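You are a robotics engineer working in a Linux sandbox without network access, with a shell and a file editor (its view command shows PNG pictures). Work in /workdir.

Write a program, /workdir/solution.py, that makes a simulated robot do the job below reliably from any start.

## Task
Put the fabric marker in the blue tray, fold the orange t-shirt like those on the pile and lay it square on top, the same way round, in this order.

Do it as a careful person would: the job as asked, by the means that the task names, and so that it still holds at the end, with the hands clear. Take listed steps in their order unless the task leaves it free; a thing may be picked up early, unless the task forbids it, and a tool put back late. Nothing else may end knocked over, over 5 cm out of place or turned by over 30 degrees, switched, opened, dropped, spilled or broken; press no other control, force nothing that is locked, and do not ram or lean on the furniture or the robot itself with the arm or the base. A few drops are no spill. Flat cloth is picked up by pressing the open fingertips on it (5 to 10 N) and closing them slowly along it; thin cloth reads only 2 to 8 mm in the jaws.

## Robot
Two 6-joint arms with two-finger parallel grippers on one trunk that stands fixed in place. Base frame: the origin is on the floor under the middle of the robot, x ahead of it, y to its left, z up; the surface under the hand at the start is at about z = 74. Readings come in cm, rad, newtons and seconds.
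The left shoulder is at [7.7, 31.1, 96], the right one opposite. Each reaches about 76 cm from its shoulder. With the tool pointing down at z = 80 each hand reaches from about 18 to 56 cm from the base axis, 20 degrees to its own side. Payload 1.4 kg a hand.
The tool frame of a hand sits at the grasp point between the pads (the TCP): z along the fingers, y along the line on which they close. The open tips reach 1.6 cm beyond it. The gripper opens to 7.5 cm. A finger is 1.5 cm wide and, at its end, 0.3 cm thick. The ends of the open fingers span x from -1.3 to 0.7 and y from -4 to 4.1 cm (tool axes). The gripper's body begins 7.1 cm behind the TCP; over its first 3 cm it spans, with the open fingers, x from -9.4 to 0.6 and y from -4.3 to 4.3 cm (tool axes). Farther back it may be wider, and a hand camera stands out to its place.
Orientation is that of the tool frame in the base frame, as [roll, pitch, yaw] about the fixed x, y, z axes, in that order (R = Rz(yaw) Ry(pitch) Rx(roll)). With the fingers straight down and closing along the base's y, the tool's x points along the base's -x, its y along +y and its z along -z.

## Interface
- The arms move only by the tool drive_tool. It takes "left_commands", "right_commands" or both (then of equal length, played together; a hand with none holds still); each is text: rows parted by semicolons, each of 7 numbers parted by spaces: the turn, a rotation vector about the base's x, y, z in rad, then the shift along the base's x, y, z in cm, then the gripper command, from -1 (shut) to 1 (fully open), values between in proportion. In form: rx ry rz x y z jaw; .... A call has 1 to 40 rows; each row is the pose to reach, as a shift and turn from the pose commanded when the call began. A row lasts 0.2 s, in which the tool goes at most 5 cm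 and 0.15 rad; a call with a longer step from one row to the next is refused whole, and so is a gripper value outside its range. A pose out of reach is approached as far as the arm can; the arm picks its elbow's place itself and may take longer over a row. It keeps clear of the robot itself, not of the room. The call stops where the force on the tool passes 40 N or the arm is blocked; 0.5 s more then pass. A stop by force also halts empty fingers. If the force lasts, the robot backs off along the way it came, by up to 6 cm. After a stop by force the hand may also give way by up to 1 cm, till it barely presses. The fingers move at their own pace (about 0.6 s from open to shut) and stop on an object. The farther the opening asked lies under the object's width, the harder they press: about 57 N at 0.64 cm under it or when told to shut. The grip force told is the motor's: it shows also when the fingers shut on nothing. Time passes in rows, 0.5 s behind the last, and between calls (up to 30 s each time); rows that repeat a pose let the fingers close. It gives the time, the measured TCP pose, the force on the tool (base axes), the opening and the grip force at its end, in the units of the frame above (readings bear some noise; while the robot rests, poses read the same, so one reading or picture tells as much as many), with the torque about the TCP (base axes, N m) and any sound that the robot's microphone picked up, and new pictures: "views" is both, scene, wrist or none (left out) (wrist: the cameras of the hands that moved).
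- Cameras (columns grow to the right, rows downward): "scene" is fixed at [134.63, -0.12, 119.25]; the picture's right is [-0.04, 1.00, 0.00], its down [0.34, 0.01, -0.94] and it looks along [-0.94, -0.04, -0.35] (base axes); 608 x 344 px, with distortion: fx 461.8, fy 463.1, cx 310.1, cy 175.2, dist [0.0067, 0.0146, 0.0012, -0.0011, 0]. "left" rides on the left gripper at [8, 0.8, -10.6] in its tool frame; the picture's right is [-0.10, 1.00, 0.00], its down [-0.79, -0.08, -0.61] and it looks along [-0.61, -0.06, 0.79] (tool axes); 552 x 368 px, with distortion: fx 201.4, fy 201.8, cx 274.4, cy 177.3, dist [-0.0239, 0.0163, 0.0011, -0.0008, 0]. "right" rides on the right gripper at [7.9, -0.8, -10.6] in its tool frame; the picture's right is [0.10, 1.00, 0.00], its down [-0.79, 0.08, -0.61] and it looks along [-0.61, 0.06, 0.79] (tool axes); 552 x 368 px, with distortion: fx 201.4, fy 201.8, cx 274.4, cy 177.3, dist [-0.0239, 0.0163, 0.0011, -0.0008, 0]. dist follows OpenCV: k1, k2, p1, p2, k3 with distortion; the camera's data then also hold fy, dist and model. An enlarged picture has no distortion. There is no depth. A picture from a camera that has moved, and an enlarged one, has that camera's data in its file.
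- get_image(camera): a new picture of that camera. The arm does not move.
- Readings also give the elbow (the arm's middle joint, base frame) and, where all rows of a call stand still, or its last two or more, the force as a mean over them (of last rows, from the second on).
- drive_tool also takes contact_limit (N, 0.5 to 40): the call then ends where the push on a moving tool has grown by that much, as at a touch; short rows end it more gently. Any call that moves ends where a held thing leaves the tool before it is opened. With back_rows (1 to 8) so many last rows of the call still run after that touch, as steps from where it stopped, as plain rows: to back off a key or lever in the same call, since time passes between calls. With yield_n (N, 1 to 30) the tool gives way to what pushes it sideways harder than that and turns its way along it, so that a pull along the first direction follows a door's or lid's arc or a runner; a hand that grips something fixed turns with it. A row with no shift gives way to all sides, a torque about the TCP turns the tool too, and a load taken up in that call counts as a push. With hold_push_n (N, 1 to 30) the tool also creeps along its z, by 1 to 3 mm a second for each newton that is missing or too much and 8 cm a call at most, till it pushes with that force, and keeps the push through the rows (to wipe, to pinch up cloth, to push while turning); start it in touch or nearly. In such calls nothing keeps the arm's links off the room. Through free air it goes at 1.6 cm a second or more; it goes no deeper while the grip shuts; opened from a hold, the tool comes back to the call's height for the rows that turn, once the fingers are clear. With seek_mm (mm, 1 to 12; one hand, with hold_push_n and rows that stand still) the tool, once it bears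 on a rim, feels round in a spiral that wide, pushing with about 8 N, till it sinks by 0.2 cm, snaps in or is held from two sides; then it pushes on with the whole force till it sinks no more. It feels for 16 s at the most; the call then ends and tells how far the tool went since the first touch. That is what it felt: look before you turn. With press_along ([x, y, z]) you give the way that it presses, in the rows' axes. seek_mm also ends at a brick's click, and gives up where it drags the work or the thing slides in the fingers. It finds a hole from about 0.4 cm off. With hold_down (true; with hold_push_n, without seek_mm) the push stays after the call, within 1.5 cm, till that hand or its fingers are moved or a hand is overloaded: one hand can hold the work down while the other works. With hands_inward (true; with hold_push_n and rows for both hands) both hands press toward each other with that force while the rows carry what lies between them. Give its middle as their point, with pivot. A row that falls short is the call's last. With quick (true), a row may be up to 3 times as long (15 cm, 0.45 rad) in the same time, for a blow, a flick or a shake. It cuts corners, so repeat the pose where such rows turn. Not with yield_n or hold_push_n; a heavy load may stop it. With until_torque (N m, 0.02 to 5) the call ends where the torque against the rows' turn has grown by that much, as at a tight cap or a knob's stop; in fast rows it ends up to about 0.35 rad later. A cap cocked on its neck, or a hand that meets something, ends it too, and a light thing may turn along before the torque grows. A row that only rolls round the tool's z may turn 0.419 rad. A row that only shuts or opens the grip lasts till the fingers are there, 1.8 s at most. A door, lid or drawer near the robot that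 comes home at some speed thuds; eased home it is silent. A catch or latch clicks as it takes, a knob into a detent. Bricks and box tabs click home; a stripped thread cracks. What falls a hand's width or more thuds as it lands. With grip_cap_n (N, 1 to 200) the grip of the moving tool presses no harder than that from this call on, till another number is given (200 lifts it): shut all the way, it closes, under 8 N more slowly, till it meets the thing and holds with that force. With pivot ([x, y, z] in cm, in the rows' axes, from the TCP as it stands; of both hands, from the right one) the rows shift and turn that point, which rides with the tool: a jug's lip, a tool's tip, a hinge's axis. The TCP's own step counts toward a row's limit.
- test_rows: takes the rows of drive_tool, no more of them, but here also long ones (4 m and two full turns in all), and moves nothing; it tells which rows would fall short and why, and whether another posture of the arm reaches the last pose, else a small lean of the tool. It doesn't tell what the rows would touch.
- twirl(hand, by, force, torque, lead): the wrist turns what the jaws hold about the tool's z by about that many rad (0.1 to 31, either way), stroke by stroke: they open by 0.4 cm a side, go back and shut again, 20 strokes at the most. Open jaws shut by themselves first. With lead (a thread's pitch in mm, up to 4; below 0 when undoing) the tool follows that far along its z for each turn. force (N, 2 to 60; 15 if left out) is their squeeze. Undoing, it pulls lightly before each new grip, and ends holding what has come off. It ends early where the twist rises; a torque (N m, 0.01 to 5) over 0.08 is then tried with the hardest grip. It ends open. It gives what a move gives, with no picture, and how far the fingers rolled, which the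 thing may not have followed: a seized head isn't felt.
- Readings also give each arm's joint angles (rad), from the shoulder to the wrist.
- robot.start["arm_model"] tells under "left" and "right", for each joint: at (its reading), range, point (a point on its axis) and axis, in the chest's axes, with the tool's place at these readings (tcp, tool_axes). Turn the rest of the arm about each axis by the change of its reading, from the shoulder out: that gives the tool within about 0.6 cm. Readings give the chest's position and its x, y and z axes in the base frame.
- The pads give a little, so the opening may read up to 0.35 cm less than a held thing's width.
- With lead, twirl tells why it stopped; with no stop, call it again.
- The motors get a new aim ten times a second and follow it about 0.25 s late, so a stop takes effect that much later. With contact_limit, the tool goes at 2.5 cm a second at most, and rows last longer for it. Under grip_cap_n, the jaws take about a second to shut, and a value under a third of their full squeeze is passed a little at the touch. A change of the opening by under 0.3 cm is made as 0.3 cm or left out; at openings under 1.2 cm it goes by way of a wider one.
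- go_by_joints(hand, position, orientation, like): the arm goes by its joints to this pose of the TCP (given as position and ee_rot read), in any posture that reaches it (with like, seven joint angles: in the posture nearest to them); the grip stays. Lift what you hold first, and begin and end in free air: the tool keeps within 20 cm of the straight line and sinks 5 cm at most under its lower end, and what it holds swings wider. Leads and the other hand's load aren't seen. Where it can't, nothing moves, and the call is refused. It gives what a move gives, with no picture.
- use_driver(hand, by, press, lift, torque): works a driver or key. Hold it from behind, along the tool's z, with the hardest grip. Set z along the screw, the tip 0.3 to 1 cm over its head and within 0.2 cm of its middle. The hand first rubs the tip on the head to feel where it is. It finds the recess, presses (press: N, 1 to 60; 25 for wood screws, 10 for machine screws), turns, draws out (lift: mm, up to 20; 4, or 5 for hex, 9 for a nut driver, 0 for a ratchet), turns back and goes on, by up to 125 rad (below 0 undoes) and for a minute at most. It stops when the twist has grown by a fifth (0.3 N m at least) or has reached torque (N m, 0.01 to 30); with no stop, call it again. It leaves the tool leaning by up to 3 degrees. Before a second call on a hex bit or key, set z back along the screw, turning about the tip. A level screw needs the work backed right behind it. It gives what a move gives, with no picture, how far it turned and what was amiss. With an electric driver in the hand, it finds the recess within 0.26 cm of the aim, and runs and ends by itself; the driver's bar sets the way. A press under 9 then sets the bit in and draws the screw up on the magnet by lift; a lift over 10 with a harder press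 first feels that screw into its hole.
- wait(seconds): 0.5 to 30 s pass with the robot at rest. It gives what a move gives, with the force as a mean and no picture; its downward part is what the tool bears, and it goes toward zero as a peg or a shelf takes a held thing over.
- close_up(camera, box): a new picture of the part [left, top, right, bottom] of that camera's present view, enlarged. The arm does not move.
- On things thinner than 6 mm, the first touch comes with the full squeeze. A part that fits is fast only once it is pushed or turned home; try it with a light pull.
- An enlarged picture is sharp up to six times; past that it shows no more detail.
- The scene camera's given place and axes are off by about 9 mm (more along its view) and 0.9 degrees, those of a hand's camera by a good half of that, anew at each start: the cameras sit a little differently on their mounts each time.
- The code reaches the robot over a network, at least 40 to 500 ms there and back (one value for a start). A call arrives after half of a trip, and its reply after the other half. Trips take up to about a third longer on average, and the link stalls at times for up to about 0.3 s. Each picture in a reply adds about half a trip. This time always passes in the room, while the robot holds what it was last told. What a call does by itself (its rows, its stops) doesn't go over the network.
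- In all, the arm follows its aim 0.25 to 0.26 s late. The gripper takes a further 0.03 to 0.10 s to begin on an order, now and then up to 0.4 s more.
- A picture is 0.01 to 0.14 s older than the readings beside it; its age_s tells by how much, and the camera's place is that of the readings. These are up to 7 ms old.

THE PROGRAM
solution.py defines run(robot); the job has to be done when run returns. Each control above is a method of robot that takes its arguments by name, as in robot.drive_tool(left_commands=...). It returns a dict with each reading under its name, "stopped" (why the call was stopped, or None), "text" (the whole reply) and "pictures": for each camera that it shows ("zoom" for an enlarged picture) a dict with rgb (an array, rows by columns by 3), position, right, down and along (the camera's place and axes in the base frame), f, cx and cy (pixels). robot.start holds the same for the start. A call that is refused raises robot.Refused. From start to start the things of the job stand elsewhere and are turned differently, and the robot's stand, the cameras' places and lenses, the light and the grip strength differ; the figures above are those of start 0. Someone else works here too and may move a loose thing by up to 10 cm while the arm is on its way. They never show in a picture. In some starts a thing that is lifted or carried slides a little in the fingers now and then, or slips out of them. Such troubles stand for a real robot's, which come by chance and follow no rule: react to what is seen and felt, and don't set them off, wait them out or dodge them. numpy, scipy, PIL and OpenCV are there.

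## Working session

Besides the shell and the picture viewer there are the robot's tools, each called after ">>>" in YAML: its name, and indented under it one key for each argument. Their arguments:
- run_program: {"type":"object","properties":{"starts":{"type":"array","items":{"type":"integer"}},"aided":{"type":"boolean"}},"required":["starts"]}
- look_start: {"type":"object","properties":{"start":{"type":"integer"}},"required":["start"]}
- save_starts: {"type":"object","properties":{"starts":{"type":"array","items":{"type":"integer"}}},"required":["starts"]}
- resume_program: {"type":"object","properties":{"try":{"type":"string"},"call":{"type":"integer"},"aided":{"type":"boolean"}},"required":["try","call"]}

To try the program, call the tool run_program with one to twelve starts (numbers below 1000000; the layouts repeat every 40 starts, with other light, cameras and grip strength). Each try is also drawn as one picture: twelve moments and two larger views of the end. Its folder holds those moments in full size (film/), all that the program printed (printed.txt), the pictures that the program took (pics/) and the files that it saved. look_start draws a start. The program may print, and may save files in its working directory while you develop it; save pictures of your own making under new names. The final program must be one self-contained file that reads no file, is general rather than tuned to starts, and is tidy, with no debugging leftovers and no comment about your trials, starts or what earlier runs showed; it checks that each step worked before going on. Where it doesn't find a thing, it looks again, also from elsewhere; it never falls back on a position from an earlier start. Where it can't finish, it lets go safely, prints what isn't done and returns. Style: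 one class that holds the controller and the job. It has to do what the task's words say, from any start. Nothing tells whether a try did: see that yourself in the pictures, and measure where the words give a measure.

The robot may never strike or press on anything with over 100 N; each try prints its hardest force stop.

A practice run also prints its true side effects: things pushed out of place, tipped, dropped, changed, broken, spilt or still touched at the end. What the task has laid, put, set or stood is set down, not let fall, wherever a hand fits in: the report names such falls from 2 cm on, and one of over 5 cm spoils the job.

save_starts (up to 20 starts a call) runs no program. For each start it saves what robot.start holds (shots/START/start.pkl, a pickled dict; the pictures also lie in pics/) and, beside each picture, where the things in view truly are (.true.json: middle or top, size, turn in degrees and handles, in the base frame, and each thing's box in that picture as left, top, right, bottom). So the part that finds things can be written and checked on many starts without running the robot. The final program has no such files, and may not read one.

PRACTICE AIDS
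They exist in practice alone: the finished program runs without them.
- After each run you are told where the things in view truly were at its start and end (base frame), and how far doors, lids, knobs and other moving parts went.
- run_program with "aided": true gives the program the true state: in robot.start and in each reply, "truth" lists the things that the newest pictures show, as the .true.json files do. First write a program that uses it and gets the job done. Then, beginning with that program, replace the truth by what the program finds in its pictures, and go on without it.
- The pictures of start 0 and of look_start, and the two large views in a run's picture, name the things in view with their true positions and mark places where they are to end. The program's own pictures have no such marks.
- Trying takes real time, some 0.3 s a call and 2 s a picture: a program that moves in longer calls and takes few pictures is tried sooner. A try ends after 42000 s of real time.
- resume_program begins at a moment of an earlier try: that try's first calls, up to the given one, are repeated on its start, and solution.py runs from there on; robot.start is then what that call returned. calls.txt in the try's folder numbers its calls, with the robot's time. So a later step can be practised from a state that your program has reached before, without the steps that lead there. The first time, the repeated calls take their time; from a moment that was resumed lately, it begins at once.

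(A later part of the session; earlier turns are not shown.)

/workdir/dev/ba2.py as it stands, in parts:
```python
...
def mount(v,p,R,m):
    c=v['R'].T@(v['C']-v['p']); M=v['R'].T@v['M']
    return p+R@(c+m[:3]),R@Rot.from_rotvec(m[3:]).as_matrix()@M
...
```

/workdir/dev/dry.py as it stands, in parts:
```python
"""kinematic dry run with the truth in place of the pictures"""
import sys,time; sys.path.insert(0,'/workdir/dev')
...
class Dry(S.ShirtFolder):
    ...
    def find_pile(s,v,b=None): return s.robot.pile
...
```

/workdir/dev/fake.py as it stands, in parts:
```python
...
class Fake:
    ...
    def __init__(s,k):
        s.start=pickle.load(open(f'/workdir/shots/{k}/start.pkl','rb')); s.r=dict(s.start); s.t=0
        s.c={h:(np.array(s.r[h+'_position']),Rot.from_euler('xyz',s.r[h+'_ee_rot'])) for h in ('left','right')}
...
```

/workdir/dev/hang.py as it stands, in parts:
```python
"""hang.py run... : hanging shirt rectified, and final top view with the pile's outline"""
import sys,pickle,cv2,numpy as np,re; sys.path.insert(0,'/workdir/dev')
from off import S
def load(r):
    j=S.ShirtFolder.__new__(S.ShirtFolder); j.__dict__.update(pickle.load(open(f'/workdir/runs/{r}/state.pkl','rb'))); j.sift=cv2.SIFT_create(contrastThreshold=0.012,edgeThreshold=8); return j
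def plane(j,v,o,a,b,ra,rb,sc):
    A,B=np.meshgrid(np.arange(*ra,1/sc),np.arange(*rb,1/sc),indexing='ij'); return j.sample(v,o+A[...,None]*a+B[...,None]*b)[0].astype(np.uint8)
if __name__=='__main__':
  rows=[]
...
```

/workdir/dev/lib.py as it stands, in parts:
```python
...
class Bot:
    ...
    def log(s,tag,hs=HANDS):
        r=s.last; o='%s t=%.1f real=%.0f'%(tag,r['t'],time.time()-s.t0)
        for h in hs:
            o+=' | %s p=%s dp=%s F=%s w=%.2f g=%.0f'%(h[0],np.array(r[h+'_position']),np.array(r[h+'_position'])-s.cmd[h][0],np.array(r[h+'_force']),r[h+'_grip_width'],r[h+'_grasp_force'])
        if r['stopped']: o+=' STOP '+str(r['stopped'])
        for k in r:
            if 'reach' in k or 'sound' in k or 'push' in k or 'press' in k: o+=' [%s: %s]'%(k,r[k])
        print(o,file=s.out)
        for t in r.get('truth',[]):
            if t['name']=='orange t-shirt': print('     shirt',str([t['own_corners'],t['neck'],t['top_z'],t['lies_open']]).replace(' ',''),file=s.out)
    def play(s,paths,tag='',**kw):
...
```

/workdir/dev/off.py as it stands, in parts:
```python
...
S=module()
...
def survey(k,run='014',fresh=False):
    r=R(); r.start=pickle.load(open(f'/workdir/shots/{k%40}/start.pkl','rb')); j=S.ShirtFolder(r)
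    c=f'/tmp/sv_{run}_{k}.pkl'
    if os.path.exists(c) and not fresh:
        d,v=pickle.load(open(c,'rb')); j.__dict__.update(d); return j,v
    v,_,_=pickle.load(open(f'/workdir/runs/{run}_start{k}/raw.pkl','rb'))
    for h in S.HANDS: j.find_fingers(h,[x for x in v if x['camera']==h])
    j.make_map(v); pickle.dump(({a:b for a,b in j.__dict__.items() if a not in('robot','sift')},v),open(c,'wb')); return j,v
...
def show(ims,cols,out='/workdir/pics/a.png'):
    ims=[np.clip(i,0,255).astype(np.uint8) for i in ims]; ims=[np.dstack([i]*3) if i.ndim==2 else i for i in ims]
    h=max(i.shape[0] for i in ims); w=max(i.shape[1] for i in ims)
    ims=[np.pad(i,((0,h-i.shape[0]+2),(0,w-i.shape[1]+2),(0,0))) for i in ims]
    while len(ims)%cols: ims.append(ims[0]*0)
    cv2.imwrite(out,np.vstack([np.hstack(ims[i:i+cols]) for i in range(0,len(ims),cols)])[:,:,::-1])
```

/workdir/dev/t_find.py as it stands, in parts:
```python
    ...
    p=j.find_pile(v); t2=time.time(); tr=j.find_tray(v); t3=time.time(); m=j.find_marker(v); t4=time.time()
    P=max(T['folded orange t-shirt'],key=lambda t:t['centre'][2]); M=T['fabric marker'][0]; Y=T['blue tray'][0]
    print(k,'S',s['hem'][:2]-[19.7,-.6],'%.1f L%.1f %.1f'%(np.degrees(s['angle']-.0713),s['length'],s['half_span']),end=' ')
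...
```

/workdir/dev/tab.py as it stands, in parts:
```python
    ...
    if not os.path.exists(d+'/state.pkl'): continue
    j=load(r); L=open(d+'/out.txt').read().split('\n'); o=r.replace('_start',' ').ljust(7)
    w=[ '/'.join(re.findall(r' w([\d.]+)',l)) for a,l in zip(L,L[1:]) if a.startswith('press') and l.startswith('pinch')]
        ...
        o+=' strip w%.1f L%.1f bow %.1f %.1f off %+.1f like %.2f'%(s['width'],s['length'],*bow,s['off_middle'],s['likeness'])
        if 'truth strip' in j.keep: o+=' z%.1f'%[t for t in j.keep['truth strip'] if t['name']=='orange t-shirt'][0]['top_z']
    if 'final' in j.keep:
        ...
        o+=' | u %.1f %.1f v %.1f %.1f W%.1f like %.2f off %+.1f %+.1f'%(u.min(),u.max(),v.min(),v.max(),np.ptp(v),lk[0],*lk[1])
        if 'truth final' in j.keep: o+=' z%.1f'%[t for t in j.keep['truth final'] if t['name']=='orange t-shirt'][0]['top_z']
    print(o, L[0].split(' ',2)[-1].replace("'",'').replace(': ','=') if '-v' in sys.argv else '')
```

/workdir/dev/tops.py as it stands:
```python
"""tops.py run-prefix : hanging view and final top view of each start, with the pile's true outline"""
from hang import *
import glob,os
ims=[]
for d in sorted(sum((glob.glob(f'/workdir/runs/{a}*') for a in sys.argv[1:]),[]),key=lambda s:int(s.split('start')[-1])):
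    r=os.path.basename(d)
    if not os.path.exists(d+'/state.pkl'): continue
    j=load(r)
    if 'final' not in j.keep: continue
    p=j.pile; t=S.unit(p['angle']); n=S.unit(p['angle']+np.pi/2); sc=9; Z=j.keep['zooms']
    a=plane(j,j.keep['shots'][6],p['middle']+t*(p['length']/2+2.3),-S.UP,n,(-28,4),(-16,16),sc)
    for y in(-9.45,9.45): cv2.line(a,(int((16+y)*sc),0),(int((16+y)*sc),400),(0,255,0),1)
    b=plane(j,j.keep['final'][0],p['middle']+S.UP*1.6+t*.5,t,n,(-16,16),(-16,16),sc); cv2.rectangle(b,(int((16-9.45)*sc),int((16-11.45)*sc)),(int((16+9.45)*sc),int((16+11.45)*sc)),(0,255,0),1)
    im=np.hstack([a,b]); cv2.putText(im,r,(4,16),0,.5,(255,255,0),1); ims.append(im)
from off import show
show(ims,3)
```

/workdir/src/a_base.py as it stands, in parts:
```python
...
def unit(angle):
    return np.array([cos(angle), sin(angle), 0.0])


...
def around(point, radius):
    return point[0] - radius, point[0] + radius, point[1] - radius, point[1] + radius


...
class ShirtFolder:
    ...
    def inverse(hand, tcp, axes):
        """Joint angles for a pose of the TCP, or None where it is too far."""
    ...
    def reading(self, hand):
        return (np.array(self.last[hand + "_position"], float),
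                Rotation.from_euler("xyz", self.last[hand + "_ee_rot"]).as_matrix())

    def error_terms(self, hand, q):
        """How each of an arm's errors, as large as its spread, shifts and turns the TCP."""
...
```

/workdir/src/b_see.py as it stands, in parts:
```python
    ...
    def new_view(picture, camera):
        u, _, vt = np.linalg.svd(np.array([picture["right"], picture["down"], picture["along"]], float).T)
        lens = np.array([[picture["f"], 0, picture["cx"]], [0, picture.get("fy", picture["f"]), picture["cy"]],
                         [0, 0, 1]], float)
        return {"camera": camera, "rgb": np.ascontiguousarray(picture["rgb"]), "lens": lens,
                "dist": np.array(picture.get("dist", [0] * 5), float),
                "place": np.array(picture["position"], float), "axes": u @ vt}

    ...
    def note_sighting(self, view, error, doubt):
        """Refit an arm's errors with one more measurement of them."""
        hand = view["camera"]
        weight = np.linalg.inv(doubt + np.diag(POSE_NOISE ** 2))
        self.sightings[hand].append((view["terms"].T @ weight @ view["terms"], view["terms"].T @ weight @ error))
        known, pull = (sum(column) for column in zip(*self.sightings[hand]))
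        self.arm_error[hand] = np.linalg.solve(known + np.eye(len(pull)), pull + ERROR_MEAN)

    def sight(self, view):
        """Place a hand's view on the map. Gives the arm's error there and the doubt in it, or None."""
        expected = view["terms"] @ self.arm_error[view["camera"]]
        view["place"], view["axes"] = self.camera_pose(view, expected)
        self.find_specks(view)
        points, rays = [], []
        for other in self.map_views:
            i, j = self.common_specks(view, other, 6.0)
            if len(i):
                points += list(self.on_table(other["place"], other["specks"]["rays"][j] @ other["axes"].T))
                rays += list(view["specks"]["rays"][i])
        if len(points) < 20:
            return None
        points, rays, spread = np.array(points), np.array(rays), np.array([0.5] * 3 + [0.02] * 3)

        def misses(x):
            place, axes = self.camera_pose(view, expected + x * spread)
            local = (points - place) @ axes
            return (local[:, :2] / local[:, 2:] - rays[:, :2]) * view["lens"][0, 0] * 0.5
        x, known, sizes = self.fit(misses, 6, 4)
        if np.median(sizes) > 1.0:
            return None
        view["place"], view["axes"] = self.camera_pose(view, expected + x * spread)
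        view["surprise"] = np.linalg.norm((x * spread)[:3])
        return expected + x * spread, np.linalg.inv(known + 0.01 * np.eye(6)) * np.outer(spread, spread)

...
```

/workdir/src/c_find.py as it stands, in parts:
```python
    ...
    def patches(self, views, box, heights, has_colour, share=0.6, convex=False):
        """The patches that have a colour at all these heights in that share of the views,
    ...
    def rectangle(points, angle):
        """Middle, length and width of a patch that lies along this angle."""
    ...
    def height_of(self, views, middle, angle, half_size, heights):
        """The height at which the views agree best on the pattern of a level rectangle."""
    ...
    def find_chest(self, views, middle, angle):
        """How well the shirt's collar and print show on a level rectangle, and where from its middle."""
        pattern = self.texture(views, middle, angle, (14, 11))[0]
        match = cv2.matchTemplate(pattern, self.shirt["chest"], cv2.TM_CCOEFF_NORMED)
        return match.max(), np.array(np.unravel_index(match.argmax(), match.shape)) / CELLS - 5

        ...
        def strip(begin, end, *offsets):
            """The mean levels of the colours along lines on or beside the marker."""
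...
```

```bash
cd /workdir/dev; export OMP_NUM_THREADS=1 OPENBLAS_NUM_THREADS=1; cat > judge.py <<'EOF'
"""judge.py run-prefix: rebuilds the map from a try's saved pictures and measures the laid shirt against the pile"""
import sys,glob,json,types,os,pickle,cv2,numpy as np; sys.path.insert(0,'/workdir/dev')
from off import S,show,truth
from hang import plane
from scipy.spatial.transform import Rotation as Rot
def replay(d):
    k=int(d.split('start')[1]); st=pickle.load(open(f'/workdir/shots/{k}/start.pkl','rb')); j=S.ShirtFolder(types.SimpleNamespace(start=st)); mount={}
    for h in S.HANDS:
        v=j.new_view(st['pictures'][h],h); p,R=j.reading(h); mount[h]=(R.T@(v['place']-p),R.T@v['axes'])
    sc=j.new_view(st['pictures']['scene'],'scene'); V=[]
    for f in sorted(glob.glob(d+'/pics/*.png'))[3:]:
        c=f.split('_')[-1][:-4]; pic=json.load(open(f[:-3]+'json')); pic['rgb']=cv2.imread(f)[...,::-1]; v=j.new_view(pic,'scene' if c=='zoom' else c); v['file']=f
        if c=='zoom': v['place'],v['axes']=sc['place'],sc['axes']
        else:
            R=v['axes']@mount[c][1].T; p=v['place']-R@mount[c][0]; v.update(tcp=p,tool=R,mount=mount[c],terms=j.error_terms(c,j.inverse(c,p,R)))
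        V.append(v)
    j.tour=lambda *a:V[:10]; j.scene_views=lambda:V[10:12]; j.survey(); j.pile=j.find_pile(V[:12])
    for v in V[12:]:
        if v['camera']=='scene':
            if j.scene_pose: v['place'],v['axes']=j.scene_pose
        else:
            s=j.sight(v)
            if s and v['surprise']<2: j.note_sighting(v,*s)
    del j.tour,j.scene_views
    return j,V
def one(d):
    c='/tmp/j_'+os.path.basename(d)+'.pkl'
    if os.path.exists(c): return pickle.load(open(c,'rb'))
    j,V=replay(d); p=j.pile; t=S.unit(p['angle']); n=S.unit(p['angle']+np.pi/2); sc=9
    last=max(i for i in range(2,len(V)) if [v['camera'] for v in V[i-2:i+1]]==['right','right','scene']); F=V[last-2:last+1]
    def ext(views,z):
        pts=j.patches(views,S.around(p['middle'],20),[z],S.is_orange,0.85)[0]; u=(pts-p['middle'])@t; v=(pts-p['middle'])@n; return u.min(),u.max(),v.min(),v.max()
    a=ext(F[:2],p['middle'][2]+1.2); b=ext(V[:12],p['middle'][2]-1.5)
    top=j.height_of(F,p['middle'],p['angle'],(8,7),p['middle'][2]+np.arange(-1,6,.25))[0]
    lk=j.find_chest(F,np.r_[p['middle'][:2],top],p['angle'])
    o='%s pile u %.1f %.1f v %.1f %.1f | with shirt u %.1f %.1f v %.1f %.1f | top +%.1f like %.2f off %+.1f %+.1f'%(os.path.basename(d),*b,*a,top-p['middle'][2],lk[0],*lk[1])
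    im=plane(j,F[0],p['middle']+S.UP*1.6+t*.5,t,n,(-16,16),(-14,14),sc); cv2.rectangle(im,(int((14-9.45)*sc),int((16-11.45)*sc)),(int((14+9.45)*sc),int((16+11.45)*sc)),(0,255,0),1)
    z=F[2]['rgb']; z=cv2.resize(z,(int(z.shape[1]*288/z.shape[0]),288),interpolation=cv2.INTER_AREA); m=z.shape[1]//2; z=np.pad(z,((0,0),(170,170),(0,0)))[:,m:m+340]
    im=np.ascontiguousarray(np.hstack([im,z])); cv2.putText(im,os.path.basename(d),(4,16),0,.5,(255,255,0),1)
    pickle.dump((o,im),open(c,'wb')); return o,im
if __name__=='__main__':
    from multiprocessing import Pool
    cv2.setNumThreads(1)
    R=Pool(2).map(one,sorted(sum([glob.glob('/workdir/runs/'+a+'*') for a in sys.argv[1:]],[]),key=lambda s:int(s.split('start')[1])),1)
    print('\n'.join(r[0] for r in R)); show([r[1] for r in R],3)
EOF
time python3 judge.py 027
```

```text
027_start80 pile u -11.4 11.3 v -9.3 9.1 | with shirt u -10.9 13.3 v -10.6 9.7 | top +2.8 like 0.90 off +1.2 +0.5
027_start81 pile u -13.0 11.7 v -9.2 9.1 | with shirt u -11.5 11.5 v -9.5 10.1 | top +4.0 like 0.92 off +0.8 +0.0
027_start82 pile u -11.2 11.1 v -9.1 9.1 | with shirt u -10.9 12.2 v -10.0 8.9 | top +3.2 like 0.86 off +2.0 +0.0
027_start83 pile u -11.0 11.2 v -9.2 9.1 | with shirt u -10.8 12.3 v -10.0 10.6 | top +3.0 like 0.83 off +1.2 +0.2
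027_start84 pile u -11.2 11.2 v -9.2 9.0 | with shirt u -11.0 12.0 v -10.5 9.2 | top +3.0 like 0.91 off +1.0 +0.0
027_start85 pile u -12.5 11.2 v -9.7 9.3 | with shirt u -10.8 12.2 v -10.8 9.9 | top +3.0 like 0.89 off +1.0 +0.2
027_start86 pile u -11.3 11.2 v -9.4 9.3 | with shirt u -11.8 11.7 v -10.6 9.7 | top +3.0 like 0.92 off +0.8 +0.0
027_start87 pile u -11.4 11.4 v -9.3 9.2 | with shirt u -11.3 11.9 v -9.4 9.2 | top +3.2 like 0.94 off +1.0 +0.2
027_start88 pile u -12.7 11.8 v -9.4 9.4 | with shirt u -11.8 11.5 v -10.4 9.6 | top +3.5 like 0.92 off +0.8 -0.2
027_start89 pile u -11.3 11.2 v -9.2 9.2 | with shirt u -11.4 11.7 v -10.9 9.9 | top +3.5 like 0.91 off +1.5 -0.2
027_start90 pile u -12.4 11.2 v -9.1 9.1 | with shirt u -11.2 11.8 v -9.9 9.9 | top +3.0 like 0.93 off +1.0 -0.2
027_start91 pile u -12.5 11.2 v -9.7 9.3 | with shirt u -11.3 12.1 v -9.9 10.0 | top +2.8 like 0.90 off +0.8 +0.2
real	0m57.091s
user	1m49.532s
sys	0m0.425s
```

View /workdir/pics/a.png

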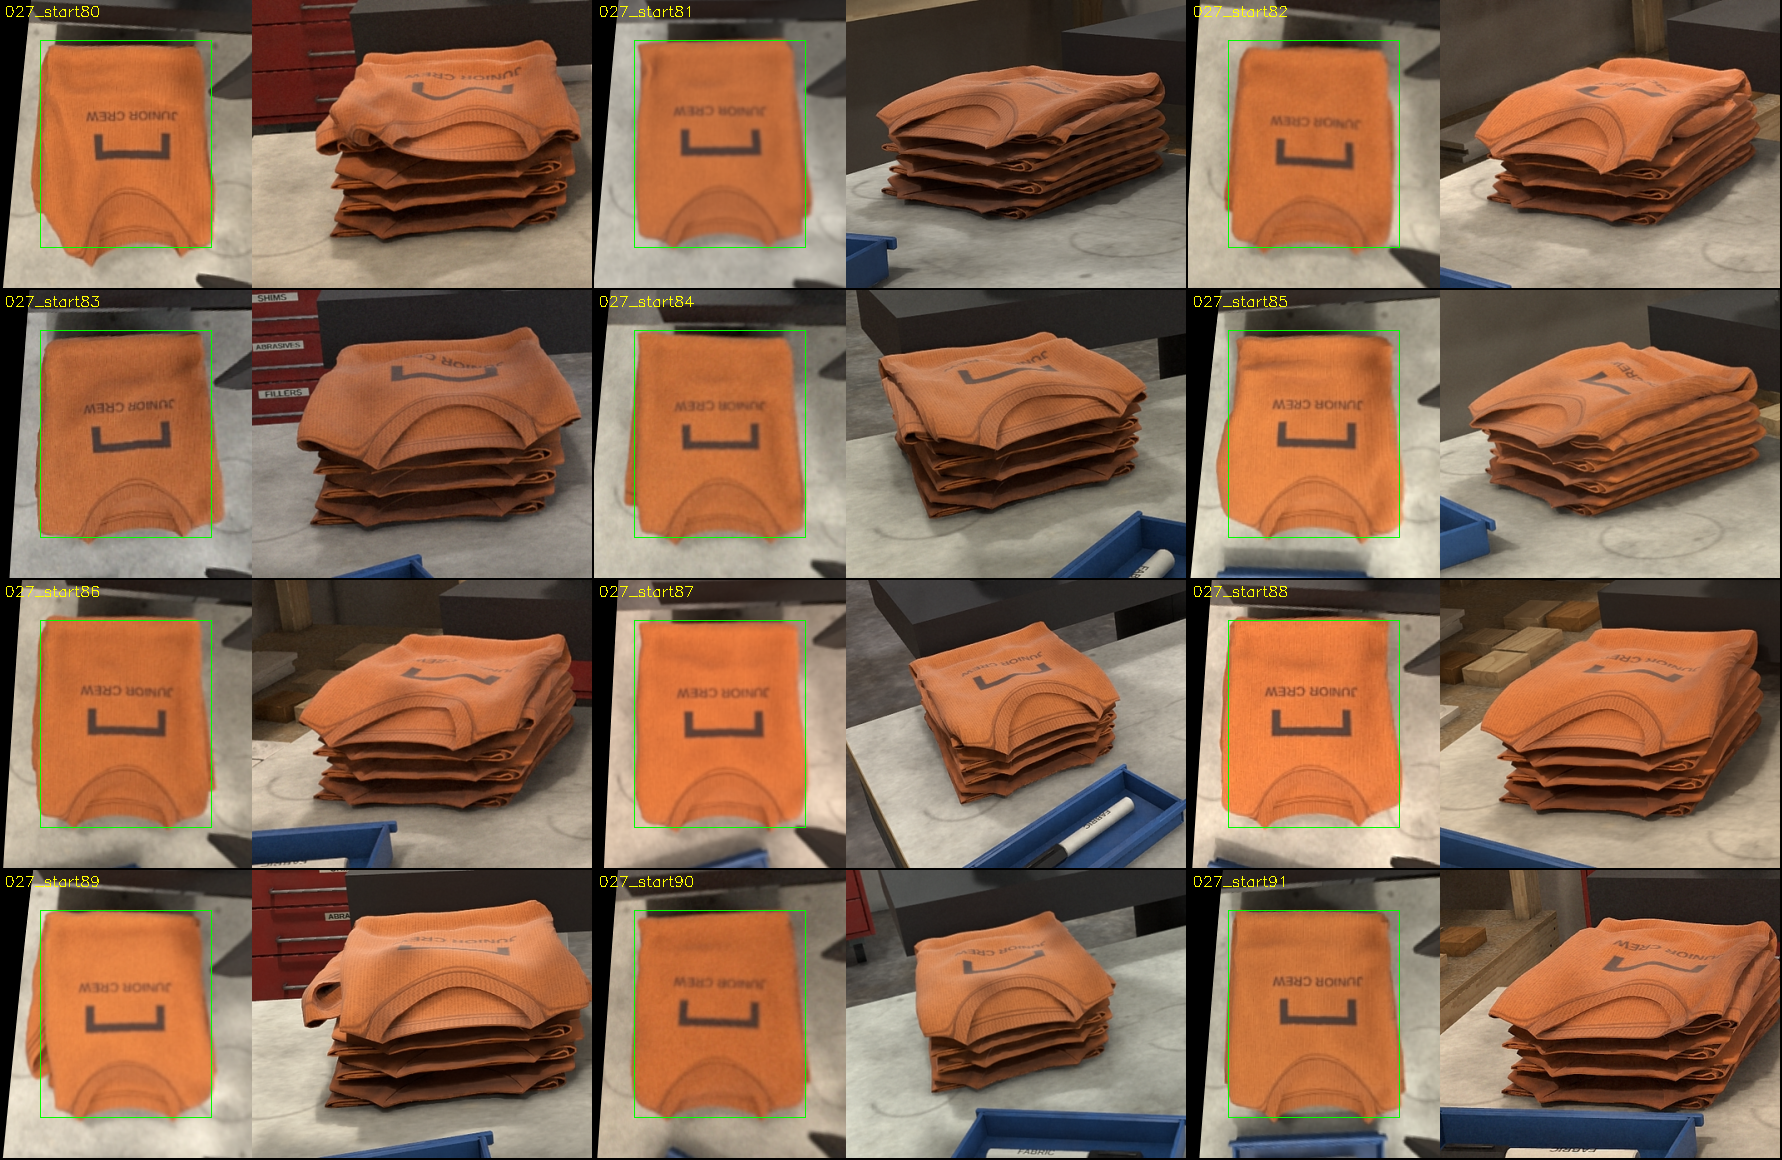

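```bash
cd /workdir/dev; export OMP_NUM_THREADS=1 OPENBLAS_NUM_THREADS=1; cat > cor.py <<'EOF'
from hang import *
import glob,os
np.set_printoptions(precision=1,suppress=True,linewidth=200,sign=' ')
for d in sorted(sum((glob.glob(f'/workdir/runs/{a}*') for a in sys.argv[1:]),[]),key=lambda s:(s.split('/')[-1][:3],int(s.split('start')[-1]))):
    r=os.path.basename(d)
    if not os.path.exists(d+'/state.pkl'): continue
    j=load(r); k=j.keep
    if 'truth final' not in k: continue
    T=[t for t in k['truth strip'] if t['name']=='orange t-shirt'][0]; F=[t for t in k['truth final'] if t['name']=='orange t-shirt'][0]; P=max([t for t in k['truth final'] if t['name']=='folded orange t-shirt'],key=lambda t:t['centre'][2])
    if '-k' in sys.argv: print(T); break
    key=[x for x in T if 'corner' in x][0]; s=k['strip']; n=S.unit(s['angle']+np.pi/2); a=np.radians(P['yaw']+180)
    c=np.array(T[key]); f=np.array(F[key])
    print(r[:3],r[9:].ljust(4),'strip w%.1f v'%s['width'],(c-T['centre'])@n,'z',c[:,2]-74,'| final v',(f-P['centre'])@S.unit(a),'u',(f-P['centre'])@S.unit(a-np.pi/2),'top %.1f'%F['top_z'],open(d+'/out.txt').readline().split(' ',2)[-1].strip().replace("'",'').replace(': ','='))
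EOF
python3 cor.py 026 -k; python3 cor.py 021 022 026; python3 tops.py 026
```

```text
{'name': 'orange t-shirt', 'centre': [45.0, 3.8, 74.8], 'corners': [[54.3, 23.1, 74.6], [22.0, -5.1, 75.2], [33.2, -17.0, 74.5], [64.6, 11.1, 74.7]], 'top_z': 76.6, 'own_corners': [[25.8, -10.5, 74.2], [28.9, -11.5, 74.1], [49.7, 16.4, 74.1], [56.5, 6.9, 74.5]], 'lies_open': 0.49, 'neck': [59.1, 17.8, 74.2]}
021 0    strip w18.7 v [ 7.1  9.9 -9.  -7. ] z [ 1.   1.5  0.3  0.9] | final v [ 9.5  8.2 -8.8 -9.1] u [  8.8 -10.3 -10.2   9.6] top 84.1 {}
021 1    strip w18.1 v [ 7.8  9.9 -8.6 -8.1] z [ 1.   0.4  1.   0.6] | final v [10.1  7.4 -9.8 -8.7] u [  9.6 -10.1  -9.   10.5] top 84.0 {drag=4.0, start=2.0}
021 2    strip w19.6 v [ 7.4 10.9 -9.7 -5.1] z [ 1.1  0.6  1.1  0.2] | final v [ 9.7  8.2 -9.8 -8.2] u [10.7 -9.7 -9.9 10.7] top 83.6 {drag=4.0, start=2.0, taut=1.0, wh=4.6}
021 3    strip w18.4 v [ 9.   9.2 -8.2 -8. ] z [ 0.1  1.2  0.9  1.5] | final v [13.6  8.  -9.5 -9.9] u [  6.4 -10.7 -10.1   9.8] top 83.8 {taut=1.0, inset=2.6, wh=3.6, f1=9.0}
021 4    strip w19.2 v [ 7.6 10.5 -9.1 -7.7] z [ 0.1  1.3  0.9  0.9] | final v [  7.4  -9.8 -10.1  12.3] u [-10.4 -11.8   8.3   8.2] top 84.0 {}
021 5    strip w18.6 v [ 7.7 10.  -8.7 -8.2] z [ 0.9  1.   0.2  1.1] | final v [10.9  8.1 -9.9 -8.1] u [  9.  -10.7  -9.5  11. ] top 83.8 {drag=4.0, start=2.0}
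021 6    strip w18.9 v [ 7.  10.1 -9.9 -7. ] z [ 1.3  0.8  0.3  0.6] | final v [ 10.8   8.3  -9.3 -10.2] u [  8.  -10.3 -11.1   9. ] top 84.2 {drag=4.0, start=2.0, taut=1.0, wh=4.6}
021 7    strip w18.4 v [ 7.4 10.2 -9.3 -7.6] z [ 0.9  0.2  0.6  1. ] | final v [10.6  8.2 -9.4 -9.1] u [  7.5 -11.2 -10.8   9.7] top 84.0 {taut=1.0, inset=2.6, wh=3.6, f1=9.0}
021 8    strip w18.0 v [ 8.  10.  -9.2 -8. ] z [ 1.   0.8  0.7  0.9] | final v [ 9.3  7.9 -8.3 -8.7] u [  9.8  -9.8 -10.2   9.9] top 83.9 {}
021 34   strip w19.3 v [  7.3  10.9 -10.7  -8.6] z [ 1.4  1.5  0.2  0.7] | final v [ 11.3   7.7 -10.2 -11.1] u [  7.8 -10.1  -9.3  10. ] top 83.5 {drag=4.0, start=2.0, taut=1.0, wh=4.6}
021 35   strip w18.1 v [ 7.5  9.8 -8.9 -8.5] z [ 0.9  1.   0.5  0.7] | final v [10.9  7.8 -9.1 -9.7] u [  9.1 -10.6 -10.6   9.6] top 83.6 {taut=1.0, inset=2.6, wh=3.6, f1=9.0}
021 37   strip w17.7 v [ 5.8 10.  -8.1 -8.2] z [ 0.7  0.9  0.5  0.6] | final v [ 8.5  6.9 -9.  -9.3] u [ 11.   -9.9 -10.   10.9] top 83.6 {drag=4.0, start=2.0}
022 9    strip w18.2 v [ 7.4 10.4 -8.9 -8.6] z [ 1.1  0.4  0.7  0.8] | final v [10.6  7.7 -9.9 -8.3] u [  8.7 -10.1  -9.6  11.6] top 83.8 {drag=5.5, start=2.5}
022 10   strip w17.7 v [ 7.1 10.4 -9.3 -7.9] z [ 1.1  2.   1.2  1.1] | final v [ 8.7 -9.1 -8.7 10.9] u [-9.6 -9.3 10.4  9.5] top 83.9 {taut=1.7, hemlow=1.6}
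022 11   strip w17.6 v [ 7.8  9.1 -7.5 -7.3] z [ 0.9  1.5  0.4  0.7] | final v [ 8.4 -9.2 -8.6 10.1] u [-10.   -9.7  10.1   9.7] top 83.8 {w2=5.6, bulge2=2.5, hemlow=1.6}
022 12   strip w16.5 v [ 5.8  8.7 -7.4 -7.6] z [ 0.4  0.8  1.2  0.9] | final v [  8.7   6.9  -7.4 -10. ] u [ 10.5  -9.8 -10.2   9.3] top 84.3 {}
022 13   strip w18.1 v [  7.   10.2 -10.   -7.9] z [ 1.1  0.3  0.2  1. ] | final v [ 9.8  7.6 -9.4 -7.9] u [  9.6 -10.7  -9.9  11. ] top 83.5 {drag=5.5, start=2.5}
022 14   strip w17.6 v [ 6.1  9.4 -7.9 -8.2] z [ 0.4  0.9  0.3  1.1] | final v [ 8.9  7.7 -8.8 -8.8] u [ 10.4 -10.1 -10.4  11. ] top 83.6 {taut=1.7, hemlow=1.6}
022 15   strip w19.4 v [ 8.5  9.7 -9.9 -7.4] z [ 0.7  1.4  1.   0.6] | final v [ 10.9   8.7 -10.   -7.7] u [  9.7 -10.3  -9.3  10.3] top 85.1 {w2=5.6, bulge2=2.5, hemlow=1.6}
022 16   strip w17.9 v [ 6.   8.9 -9.2 -7.2] z [ 0.3  0.3  1.2  0.6] | final v [ 8.   8.8 -8.2 -8.5] u [11.9 -8.5 -9.8 11.2] top 84.1 {}
022 17   strip w17.9 v [ 7.6  9.8 -9.9 -7.1] z [ 0.9  1.3  0.2  0.7] | final v [ 7.8  7.3 -9.3 -8.8] u [10.6 -9.8 -9.6 10.7] top 83.8 {drag=5.5, start=2.5}
022 18   strip w17.9 v [ 7.4  9.8 -8.4 -8. ] z [ 0.9  0.8  0.8  0.6] | final v [ 9.5  7.9 -8.5 -9.5] u [  9.7  -9.9 -10.9  10.2] top 83.7 {taut=1.7, hemlow=1.6}
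022 19   strip w17.5 v [ 7.1  9.4 -9.1 -7.2] z [ 0.9  0.7  1.2  0.8] | final v [ 8.5 -8.4 -7.9 10.7] u [-10.5 -10.7   9.2   7.9] top 84.1 {w2=5.6, bulge2=2.5, hemlow=1.6}
022 20   strip w18.3 v [ 7.4  9.4 -9.1 -6.3] z [ 0.8  1.4  1.3  0.2] | final v [  8.   -9.7 -11.1  10.7] u [ -9.8 -10.3   9.4   9.2] top 84.2 {}
026 14   strip w17.1 v [ 8.1  8.8 -7.5 -7.7] z [ 0.6  1.2  0.5  0.7] | final v [ 8.6  6.9 -8.9 -8.4] u [ 10.2 -11.3 -11.2  10.4] top 83.6 {line=-1.45, taut=1.7, hemlow=1.6}
026 16   strip w17.6 v [ 7.9  8.8 -8.7 -7.7] z [ 0.8  1.1  0.6  1.6] | final v [ 9.   7.3 -8.5 -9.4] u [  9.9 -10.2 -10.2  10.7] top 84.1 {hemlow=1.3}
026 21   strip w17.2 v [ 7.3  9.  -7.7 -5.2] z [ 0.8  1.   1.1  0.2] | final v [ 9.4  7.3 -8.5 -6.5] u [ 10.  -11.  -10.7  11.4] top 83.8 {line=-1.45}
026 22   strip w17.2 v [ 7.3  8.4 -7.2 -7.5] z [ 1.   0.8  1.   1.4] | final v [ 8.3  7.8 -9.2 -9.4] u [  9.4 -10.5 -10.4   9.3] top 83.8 {line=-1.45, taut=1.7, hemlow=1.6}
026 23   strip w17.6 v [ 5.4  8.8 -7.4 -7.6] z [ 0.7  0.8  0.2  1.1] | final v [ 7.6 -9.1 -9.3  7.1] u [-10.1  -9.1   9.9  10.4] top 84.0 {line=-1.45, drag=5.5, start=2.5, taut=1.4, hemlow=1.3}
026 26   strip w17.6 v [ 7.6  9.1 -7.5 -8.1] z [ 1.   0.4  0.2  0.7] | final v [ 9.1  6.6 -9.4 -8.8] u [  9.6 -10.5 -10.1  10.9] top 83.9 {line=-1.45, taut=1.7, hemlow=1.6}
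026 27   strip w16.8 v [ 5.6  9.5 -7.3 -7.8] z [ 0.3  1.   1.3  1.2] | final v [ 6.8 -8.9 -9.1  8.9] u [-10.   -9.5  10.9   9.8] top 83.9 {line=-1.45, drag=5.5, start=2.5, taut=1.4, hemlow=1.3}
026 28   strip w17.6 v [ 5.9  9.2 -8.4 -8.2] z [ 0.6  1.1  0.8  0.7] | final v [ 9.7  8.1 -9.  -8.3] u [  9.7 -10.8 -10.5  10.5] top 83.8 {hemlow=1.3}
026 29   strip w17.9 v [ 7.5  9.6 -8.6 -8.3] z [ 0.7  0.7  0.8  1. ] | final v [10.4  6.9 -8.7 -7.4] u [  8.8 -11.1 -10.3  11.1] top 83.5 {line=-1.45}
026 1000 strip w17.8 v [ 6.2  9.  -8.3 -7.2] z [ 0.7  1.1  0.2  0.8] | final v [ 9.5  7.7 -9.3 -8. ] u [10.3 -9.9 -9.7 11.2] top 83.6 {line=-1.45, taut=1.7, hemlow=1.6}
026 1007 strip w16.9 v [ 6.8  9.5 -9.6 -7. ] z [ 0.9  1.1  0.6  1.4] | final v [ 9.3  8.  -8.  -7.6] u [ 9.9 -9.9 -9.8 10.7] top 84.0 {line=-1.45, drag=5.5, start=2.5, taut=1.4, hemlow=1.3}
026 1016 strip w17.4 v [ 5.4 10.  -8.8 -7. ] z [ 0.7  0.6  0.8  0.7] | final v [ 8.7  7.6 -9.2 -8.8] u [  9.9  -9.7 -10.4  10.7] top 83.7 {line=-1.45, drag=5.5, start=2.5, taut=1.4, hemlow=1.3}
```

View /workdir/pics/a.png

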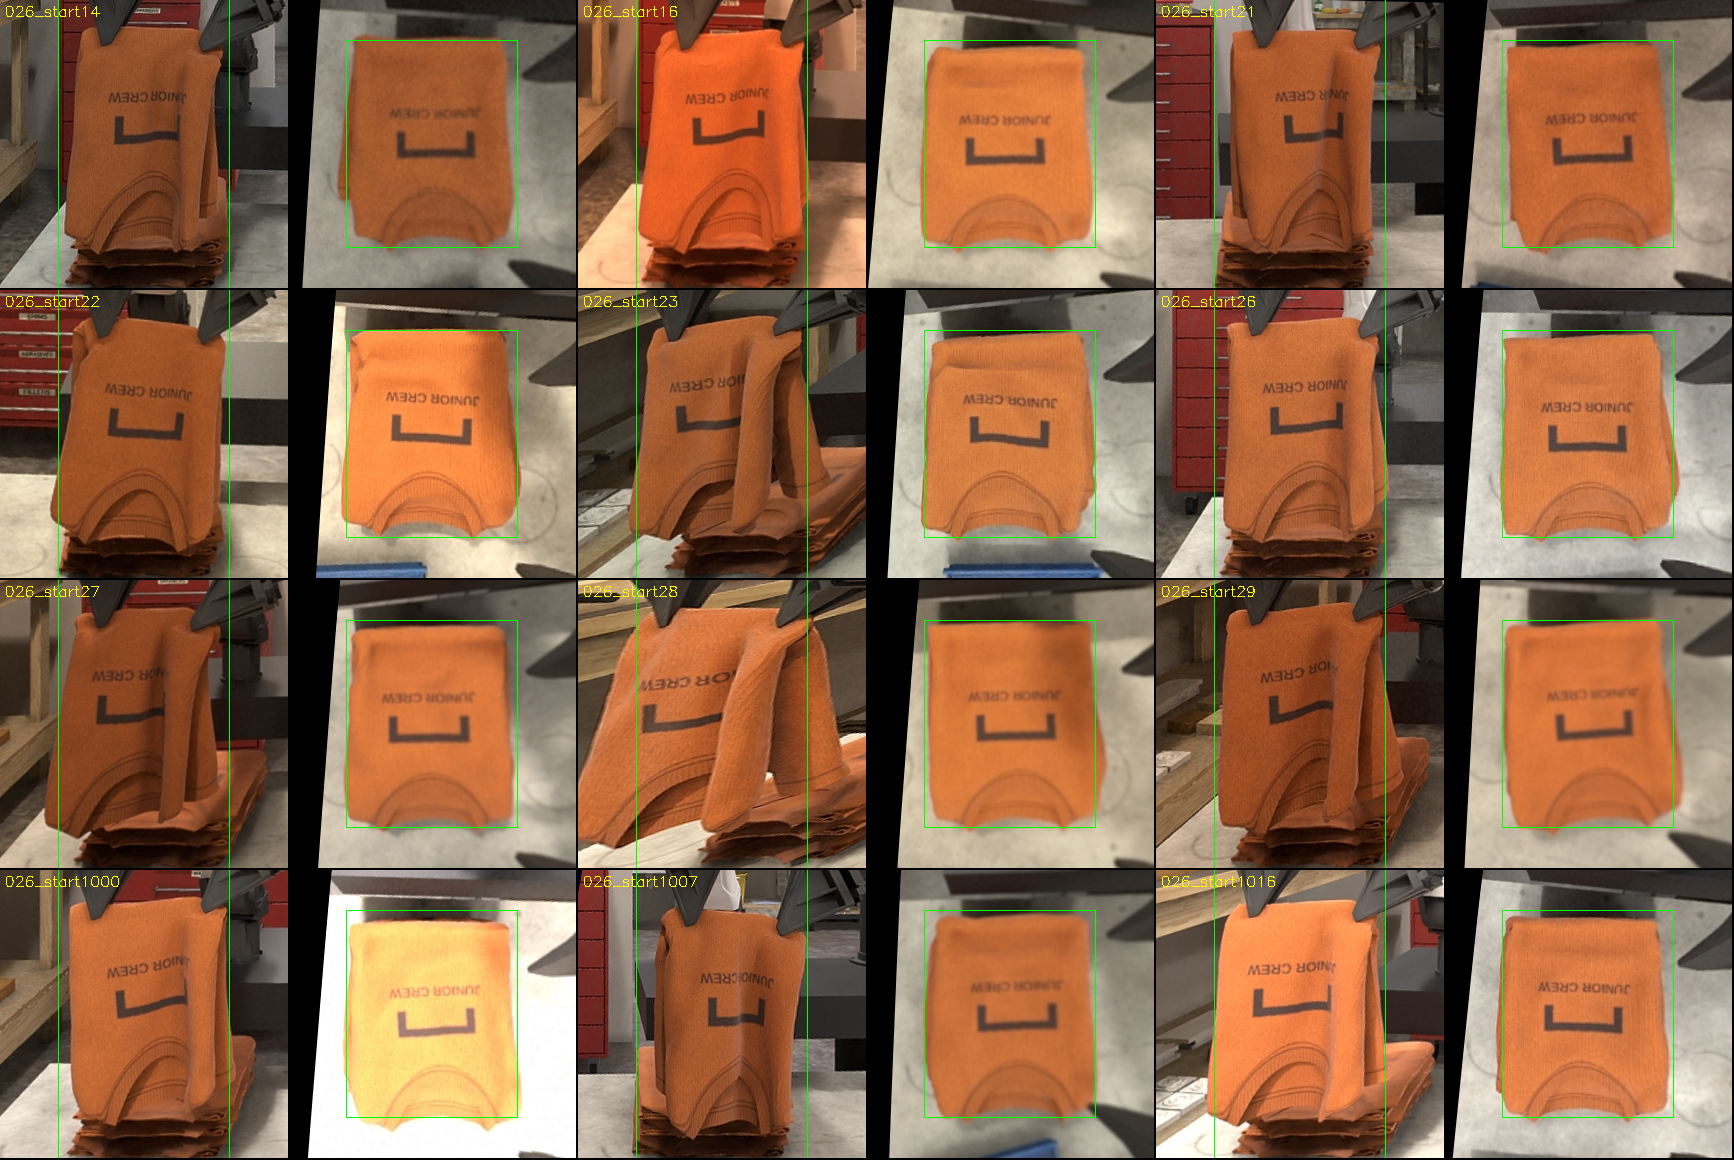

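```bash
cd /workdir/dev; export OMP_NUM_THREADS=1 OPENBLAS_NUM_THREADS=1; python3 - <<'EOF'
s=open('cor.py').read()
s=s.replace("key=[x for x in T if 'corner' in x][0]","key='own_corners'").replace("'z',c[:,2]-74,","'u',((c-T['centre'])@S.unit(s['angle']))[:2],").replace("(c-T['centre'])@n,","((c-T['centre'])@n)[:2],").replace("(f-P['centre'])@S.unit(a),","((f-P['centre'])@S.unit(a))[:2],").replace("(f-P['centre'])@S.unit(a-np.pi/2),","((f-P['centre'])@S.unit(a-np.pi/2))[:2],'box',((np.array(F['corners'])-P['centre'])@S.unit(a)).take([0,1,2,3]).ptp() if 0 else np.r_[((np.array(F['corners'])-P['centre'])@S.unit(a)).min(),((np.array(F['corners'])-P['centre'])@S.unit(a)).max()],")
s=s.replace(".replace(': ','='))",".replace(': ','=').replace(' ','')[:38])")
open('cor.py','w').write(s)
EOF
python3 cor.py 021 022 026; python3 - <<'EOF'
import pickle
from hang import *
k=load('026_start14').keep
print([t for t in k['truth final'] if 'folded' in t['name']][0])
EOF
```

```text
021 0    strip w18.7 v [ 3.6 -4.3] u [-23.1 -23.2] | final v [ 7.5 -7.1] u [ 8.3  6.9] box [-9.1  9.5] top 84.1 {}
021 1    strip w18.1 v [ 1.7 -5.4] u [-22.2 -23.8] | final v [ 4.5 -8.8] u [ 9.1  9. ] box [-9.8 10.1] top 84.0 {drag=4.0,start=2.0}
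021 2    strip w19.6 v [ 7.4 -6.7] u [-21.8 -23.2] | final v [  8.  -10.9] u [ 10.3   7.4] box [-9.8  9.7] top 83.6 {drag=4.0,start=2.0,taut=1.0,wh=4.6}
021 3    strip w18.4 v [ 2.6 -2.6] u [-23.2 -22.6] | final v [ 9.2 -6.5] u [ 2.8  5.8] box [-9.9 13.6] top 83.8 {taut=1.0,inset=2.6,wh=3.6,f1=9.0}
021 4    strip w19.2 v [ 2.6 -6.9] u [-22.3 -23.7] | final v [  4.8 -10.6] u [ 8.8  4.8] box [-10.1  12.3] top 84.0 {}
021 5    strip w18.6 v [ 3.1 -3.9] u [-23.  -23.3] | final v [ 5.4 -6.1] u [  8.7  10.4] box [-9.9 10.9] top 83.8 {drag=4.0,start=2.0}
021 6    strip w18.9 v [ 3.2 -7.6] u [-23.  -22.4] | final v [ 6.7 -9.2] u [ 9.5  9.1] box [-10.2  10.8] top 84.2 {drag=4.0,start=2.0,taut=1.0,wh=4.6}
021 7    strip w18.4 v [ 4.4 -4.7] u [-22.7 -23.5] | final v [ 5.4 -9.4] u [ 6.9  8.2] box [-9.4 10.6] top 84.0 {taut=1.0,inset=2.6,wh=3.6,f1=9.0}
021 8    strip w18.0 v [ 3.2 -4.6] u [-23.2 -22.8] | final v [ 4.2 -6.3] u [ 8.   7.6] box [-8.7  9.3] top 83.9 {}
021 34   strip w19.3 v [ 6.2 -8.3] u [-23.1 -22.3] | final v [ 7.3 -9.3] u [  9.3  10.5] box [-11.1  11.3] top 83.5 {drag=4.0,start=2.0,taut=1.0,wh=4.6}
021 35   strip w18.1 v [ 3.4 -3.1] u [-23.  -23.2] | final v [ 5.7 -6.7] u [ 7.1  8.1] box [-9.7 10.9] top 83.6 {taut=1.0,inset=2.6,wh=3.6,f1=9.0}
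021 37   strip w17.7 v [ 3.2 -2.3] u [-23.4 -22.8] | final v [ 5.  -5.8] u [ 10.9   9.4] box [-9.3  8.5] top 83.6 {drag=4.0,start=2.0}
022 9    strip w18.2 v [ 4.5 -3.1] u [-23.3 -23.3] | final v [ 5.  -6.5] u [ 9.4  9.6] box [-9.9 10.6] top 83.8 {drag=5.5,start=2.5}
022 10   strip w17.7 v [ 8.4 -4.1] u [-21.7 -22.8] | final v [  6.8 -10.2] u [ 10.5   8.7] box [-9.1 10.9] top 83.9 {taut=1.7,hemlow=1.6}
022 11   strip w17.6 v [ 1.3 -2.8] u [-22.8 -23.3] | final v [ 1.5 -4.4] u [ 8.5  8.3] box [-9.2 10.1] top 83.8 {w2=5.6,bulge2=2.5,hemlow=1.6}
022 12   strip w16.5 v [ 2.  0.] u [-23.5 -22.7] | final v [ 6.1 -5.2] u [ 9.7  9.4] box [-10.    8.7] top 84.3 {}
022 13   strip w18.1 v [ 4.3 -6.6] u [-23.4 -22.1] | final v [ 6.  -7.4] u [ 8.7  9.9] box [-9.4  9.8] top 83.5 {drag=5.5,start=2.5}
022 14   strip w17.6 v [ 2.9 -1. ] u [-23.5 -22.5] | final v [ 3.1 -5.7] u [ 8.6  8.4] box [-8.8  8.9] top 83.6 {taut=1.7,hemlow=1.6}
022 15   strip w19.4 v [ 5.3 -5.5] u [-22.7 -22.9] | final v [ 8.7 -6.7] u [ 9.1  8.7] box [-10.   10.9] top 85.1 {w2=5.6,bulge2=2.5,hemlow=1.6}
022 16   strip w17.9 v [ 3.  -3.9] u [-23.3 -22.7] | final v [ 5.2 -9.4] u [ 10.5   8.4] box [-8.5  8.8] top 84.1 {}
022 17   strip w17.9 v [ 3.9 -5.2] u [-23.  -22.6] | final v [ 3.3 -9. ] u [ 9.3  9.4] box [-9.3  7.8] top 83.8 {drag=5.5,start=2.5}
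022 18   strip w17.9 v [ 3.  -2.6] u [-23.5 -23. ] | final v [ 2.4 -9.6] u [ 9.3  7.9] box [-9.5  9.5] top 83.7 {taut=1.7,hemlow=1.6}
022 19   strip w17.5 v [ 2.5 -3.9] u [-23.1 -22.9] | final v [ 5.4 -4. ] u [ 9.   9.4] box [-8.4 10.7] top 84.1 {w2=5.6,bulge2=2.5,hemlow=1.6}
022 20   strip w18.3 v [ 2.9 -6.5] u [-22.8 -22.9] | final v [  5.1 -10.4] u [ 8.9  9.8] box [-11.1  10.7] top 84.2 {}
026 14   strip w17.1 v [ 2.3 -0.6] u [-23.8 -22.2] | final v [ 2.4 -6.7] u [ 7.2  7. ] box [-8.9  8.6] top 83.6 {line=-1.45,taut=1.7,hemlow=1.6}
026 16   strip w17.6 v [ 2.6 -1.6] u [-23.3 -22.6] | final v [ 4.2 -4.6] u [ 8.   6.8] box [-9.4  9. ] top 84.1 {hemlow=1.3}
026 21   strip w17.2 v [ 1.  -1.2] u [-23.1 -22.7] | final v [ 2.1 -2.9] u [ 6.5  7.8] box [-8.5  9.4] top 83.8 {line=-1.45}
026 22   strip w17.2 v [ 1.6 -0.5] u [-23.3 -22.7] | final v [ 4.8 -3.7] u [ 8.8  8.2] box [-9.4  8.3] top 83.8 {line=-1.45,taut=1.7,hemlow=1.6}
026 23   strip w17.6 v [ 2.  -1.6] u [-23.3 -22.9] | final v [ 2.5 -7.8] u [  7.7  10.2] box [-9.3  7.6] top 84.0 {line=-1.45,drag=5.5,start=2.5,taut=1.
026 26   strip w17.6 v [ 2.1 -1.6] u [-23.3 -22.9] | final v [ 5.1 -4.7] u [ 9.1  9.3] box [-9.4  9.1] top 83.9 {line=-1.45,taut=1.7,hemlow=1.6}
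026 27   strip w16.8 v [ 3.   0.1] u [-23.6 -22.4] | final v [ 4.2 -2.9] u [ 9.3  9.6] box [-9.1  8.9] top 83.9 {line=-1.45,drag=5.5,start=2.5,taut=1.
026 28   strip w17.6 v [ 2.9 -1.6] u [-23.3 -22.7] | final v [ 6.9 -3.7] u [ 8.7  8.2] box [-9.   9.7] top 83.8 {hemlow=1.3}
026 29   strip w17.9 v [ 3.  -2.8] u [-23.4 -22.7] | final v [ 6.6 -5.8] u [ 9.3  8.4] box [-8.7 10.4] top 83.5 {line=-1.45}
026 1000 strip w17.8 v [ 2.3 -2.3] u [-23.6 -22.6] | final v [ 4.1 -6.2] u [ 10.5   9.6] box [-9.3  9.5] top 83.6 {line=-1.45,taut=1.7,hemlow=1.6}
026 1007 strip w16.9 v [ 2.9 -5. ] u [-23.5 -22.3] | final v [ 4.5 -7. ] u [ 7.6  8.7] box [-8.   9.3] top 84.0 {line=-1.45,drag=5.5,start=2.5,taut=1.
026 1016 strip w17.4 v [ 3.  -3.1] u [-23.2 -22.8] | final v [ 3.7 -7.6] u [ 7.2  9.2] box [-9.2  8.7] top 83.7 {line=-1.45,drag=5.5,start=2.5,taut=1.
{'name': 'folded orange t-shirt', 'centre': [31.5, -37.1, 79.2], 'size': [18.9, 22.9, 2.1], 'yaw': -87.0, 'tilt': 0, 'foot_top_z': [78.2, 80.2]}
```

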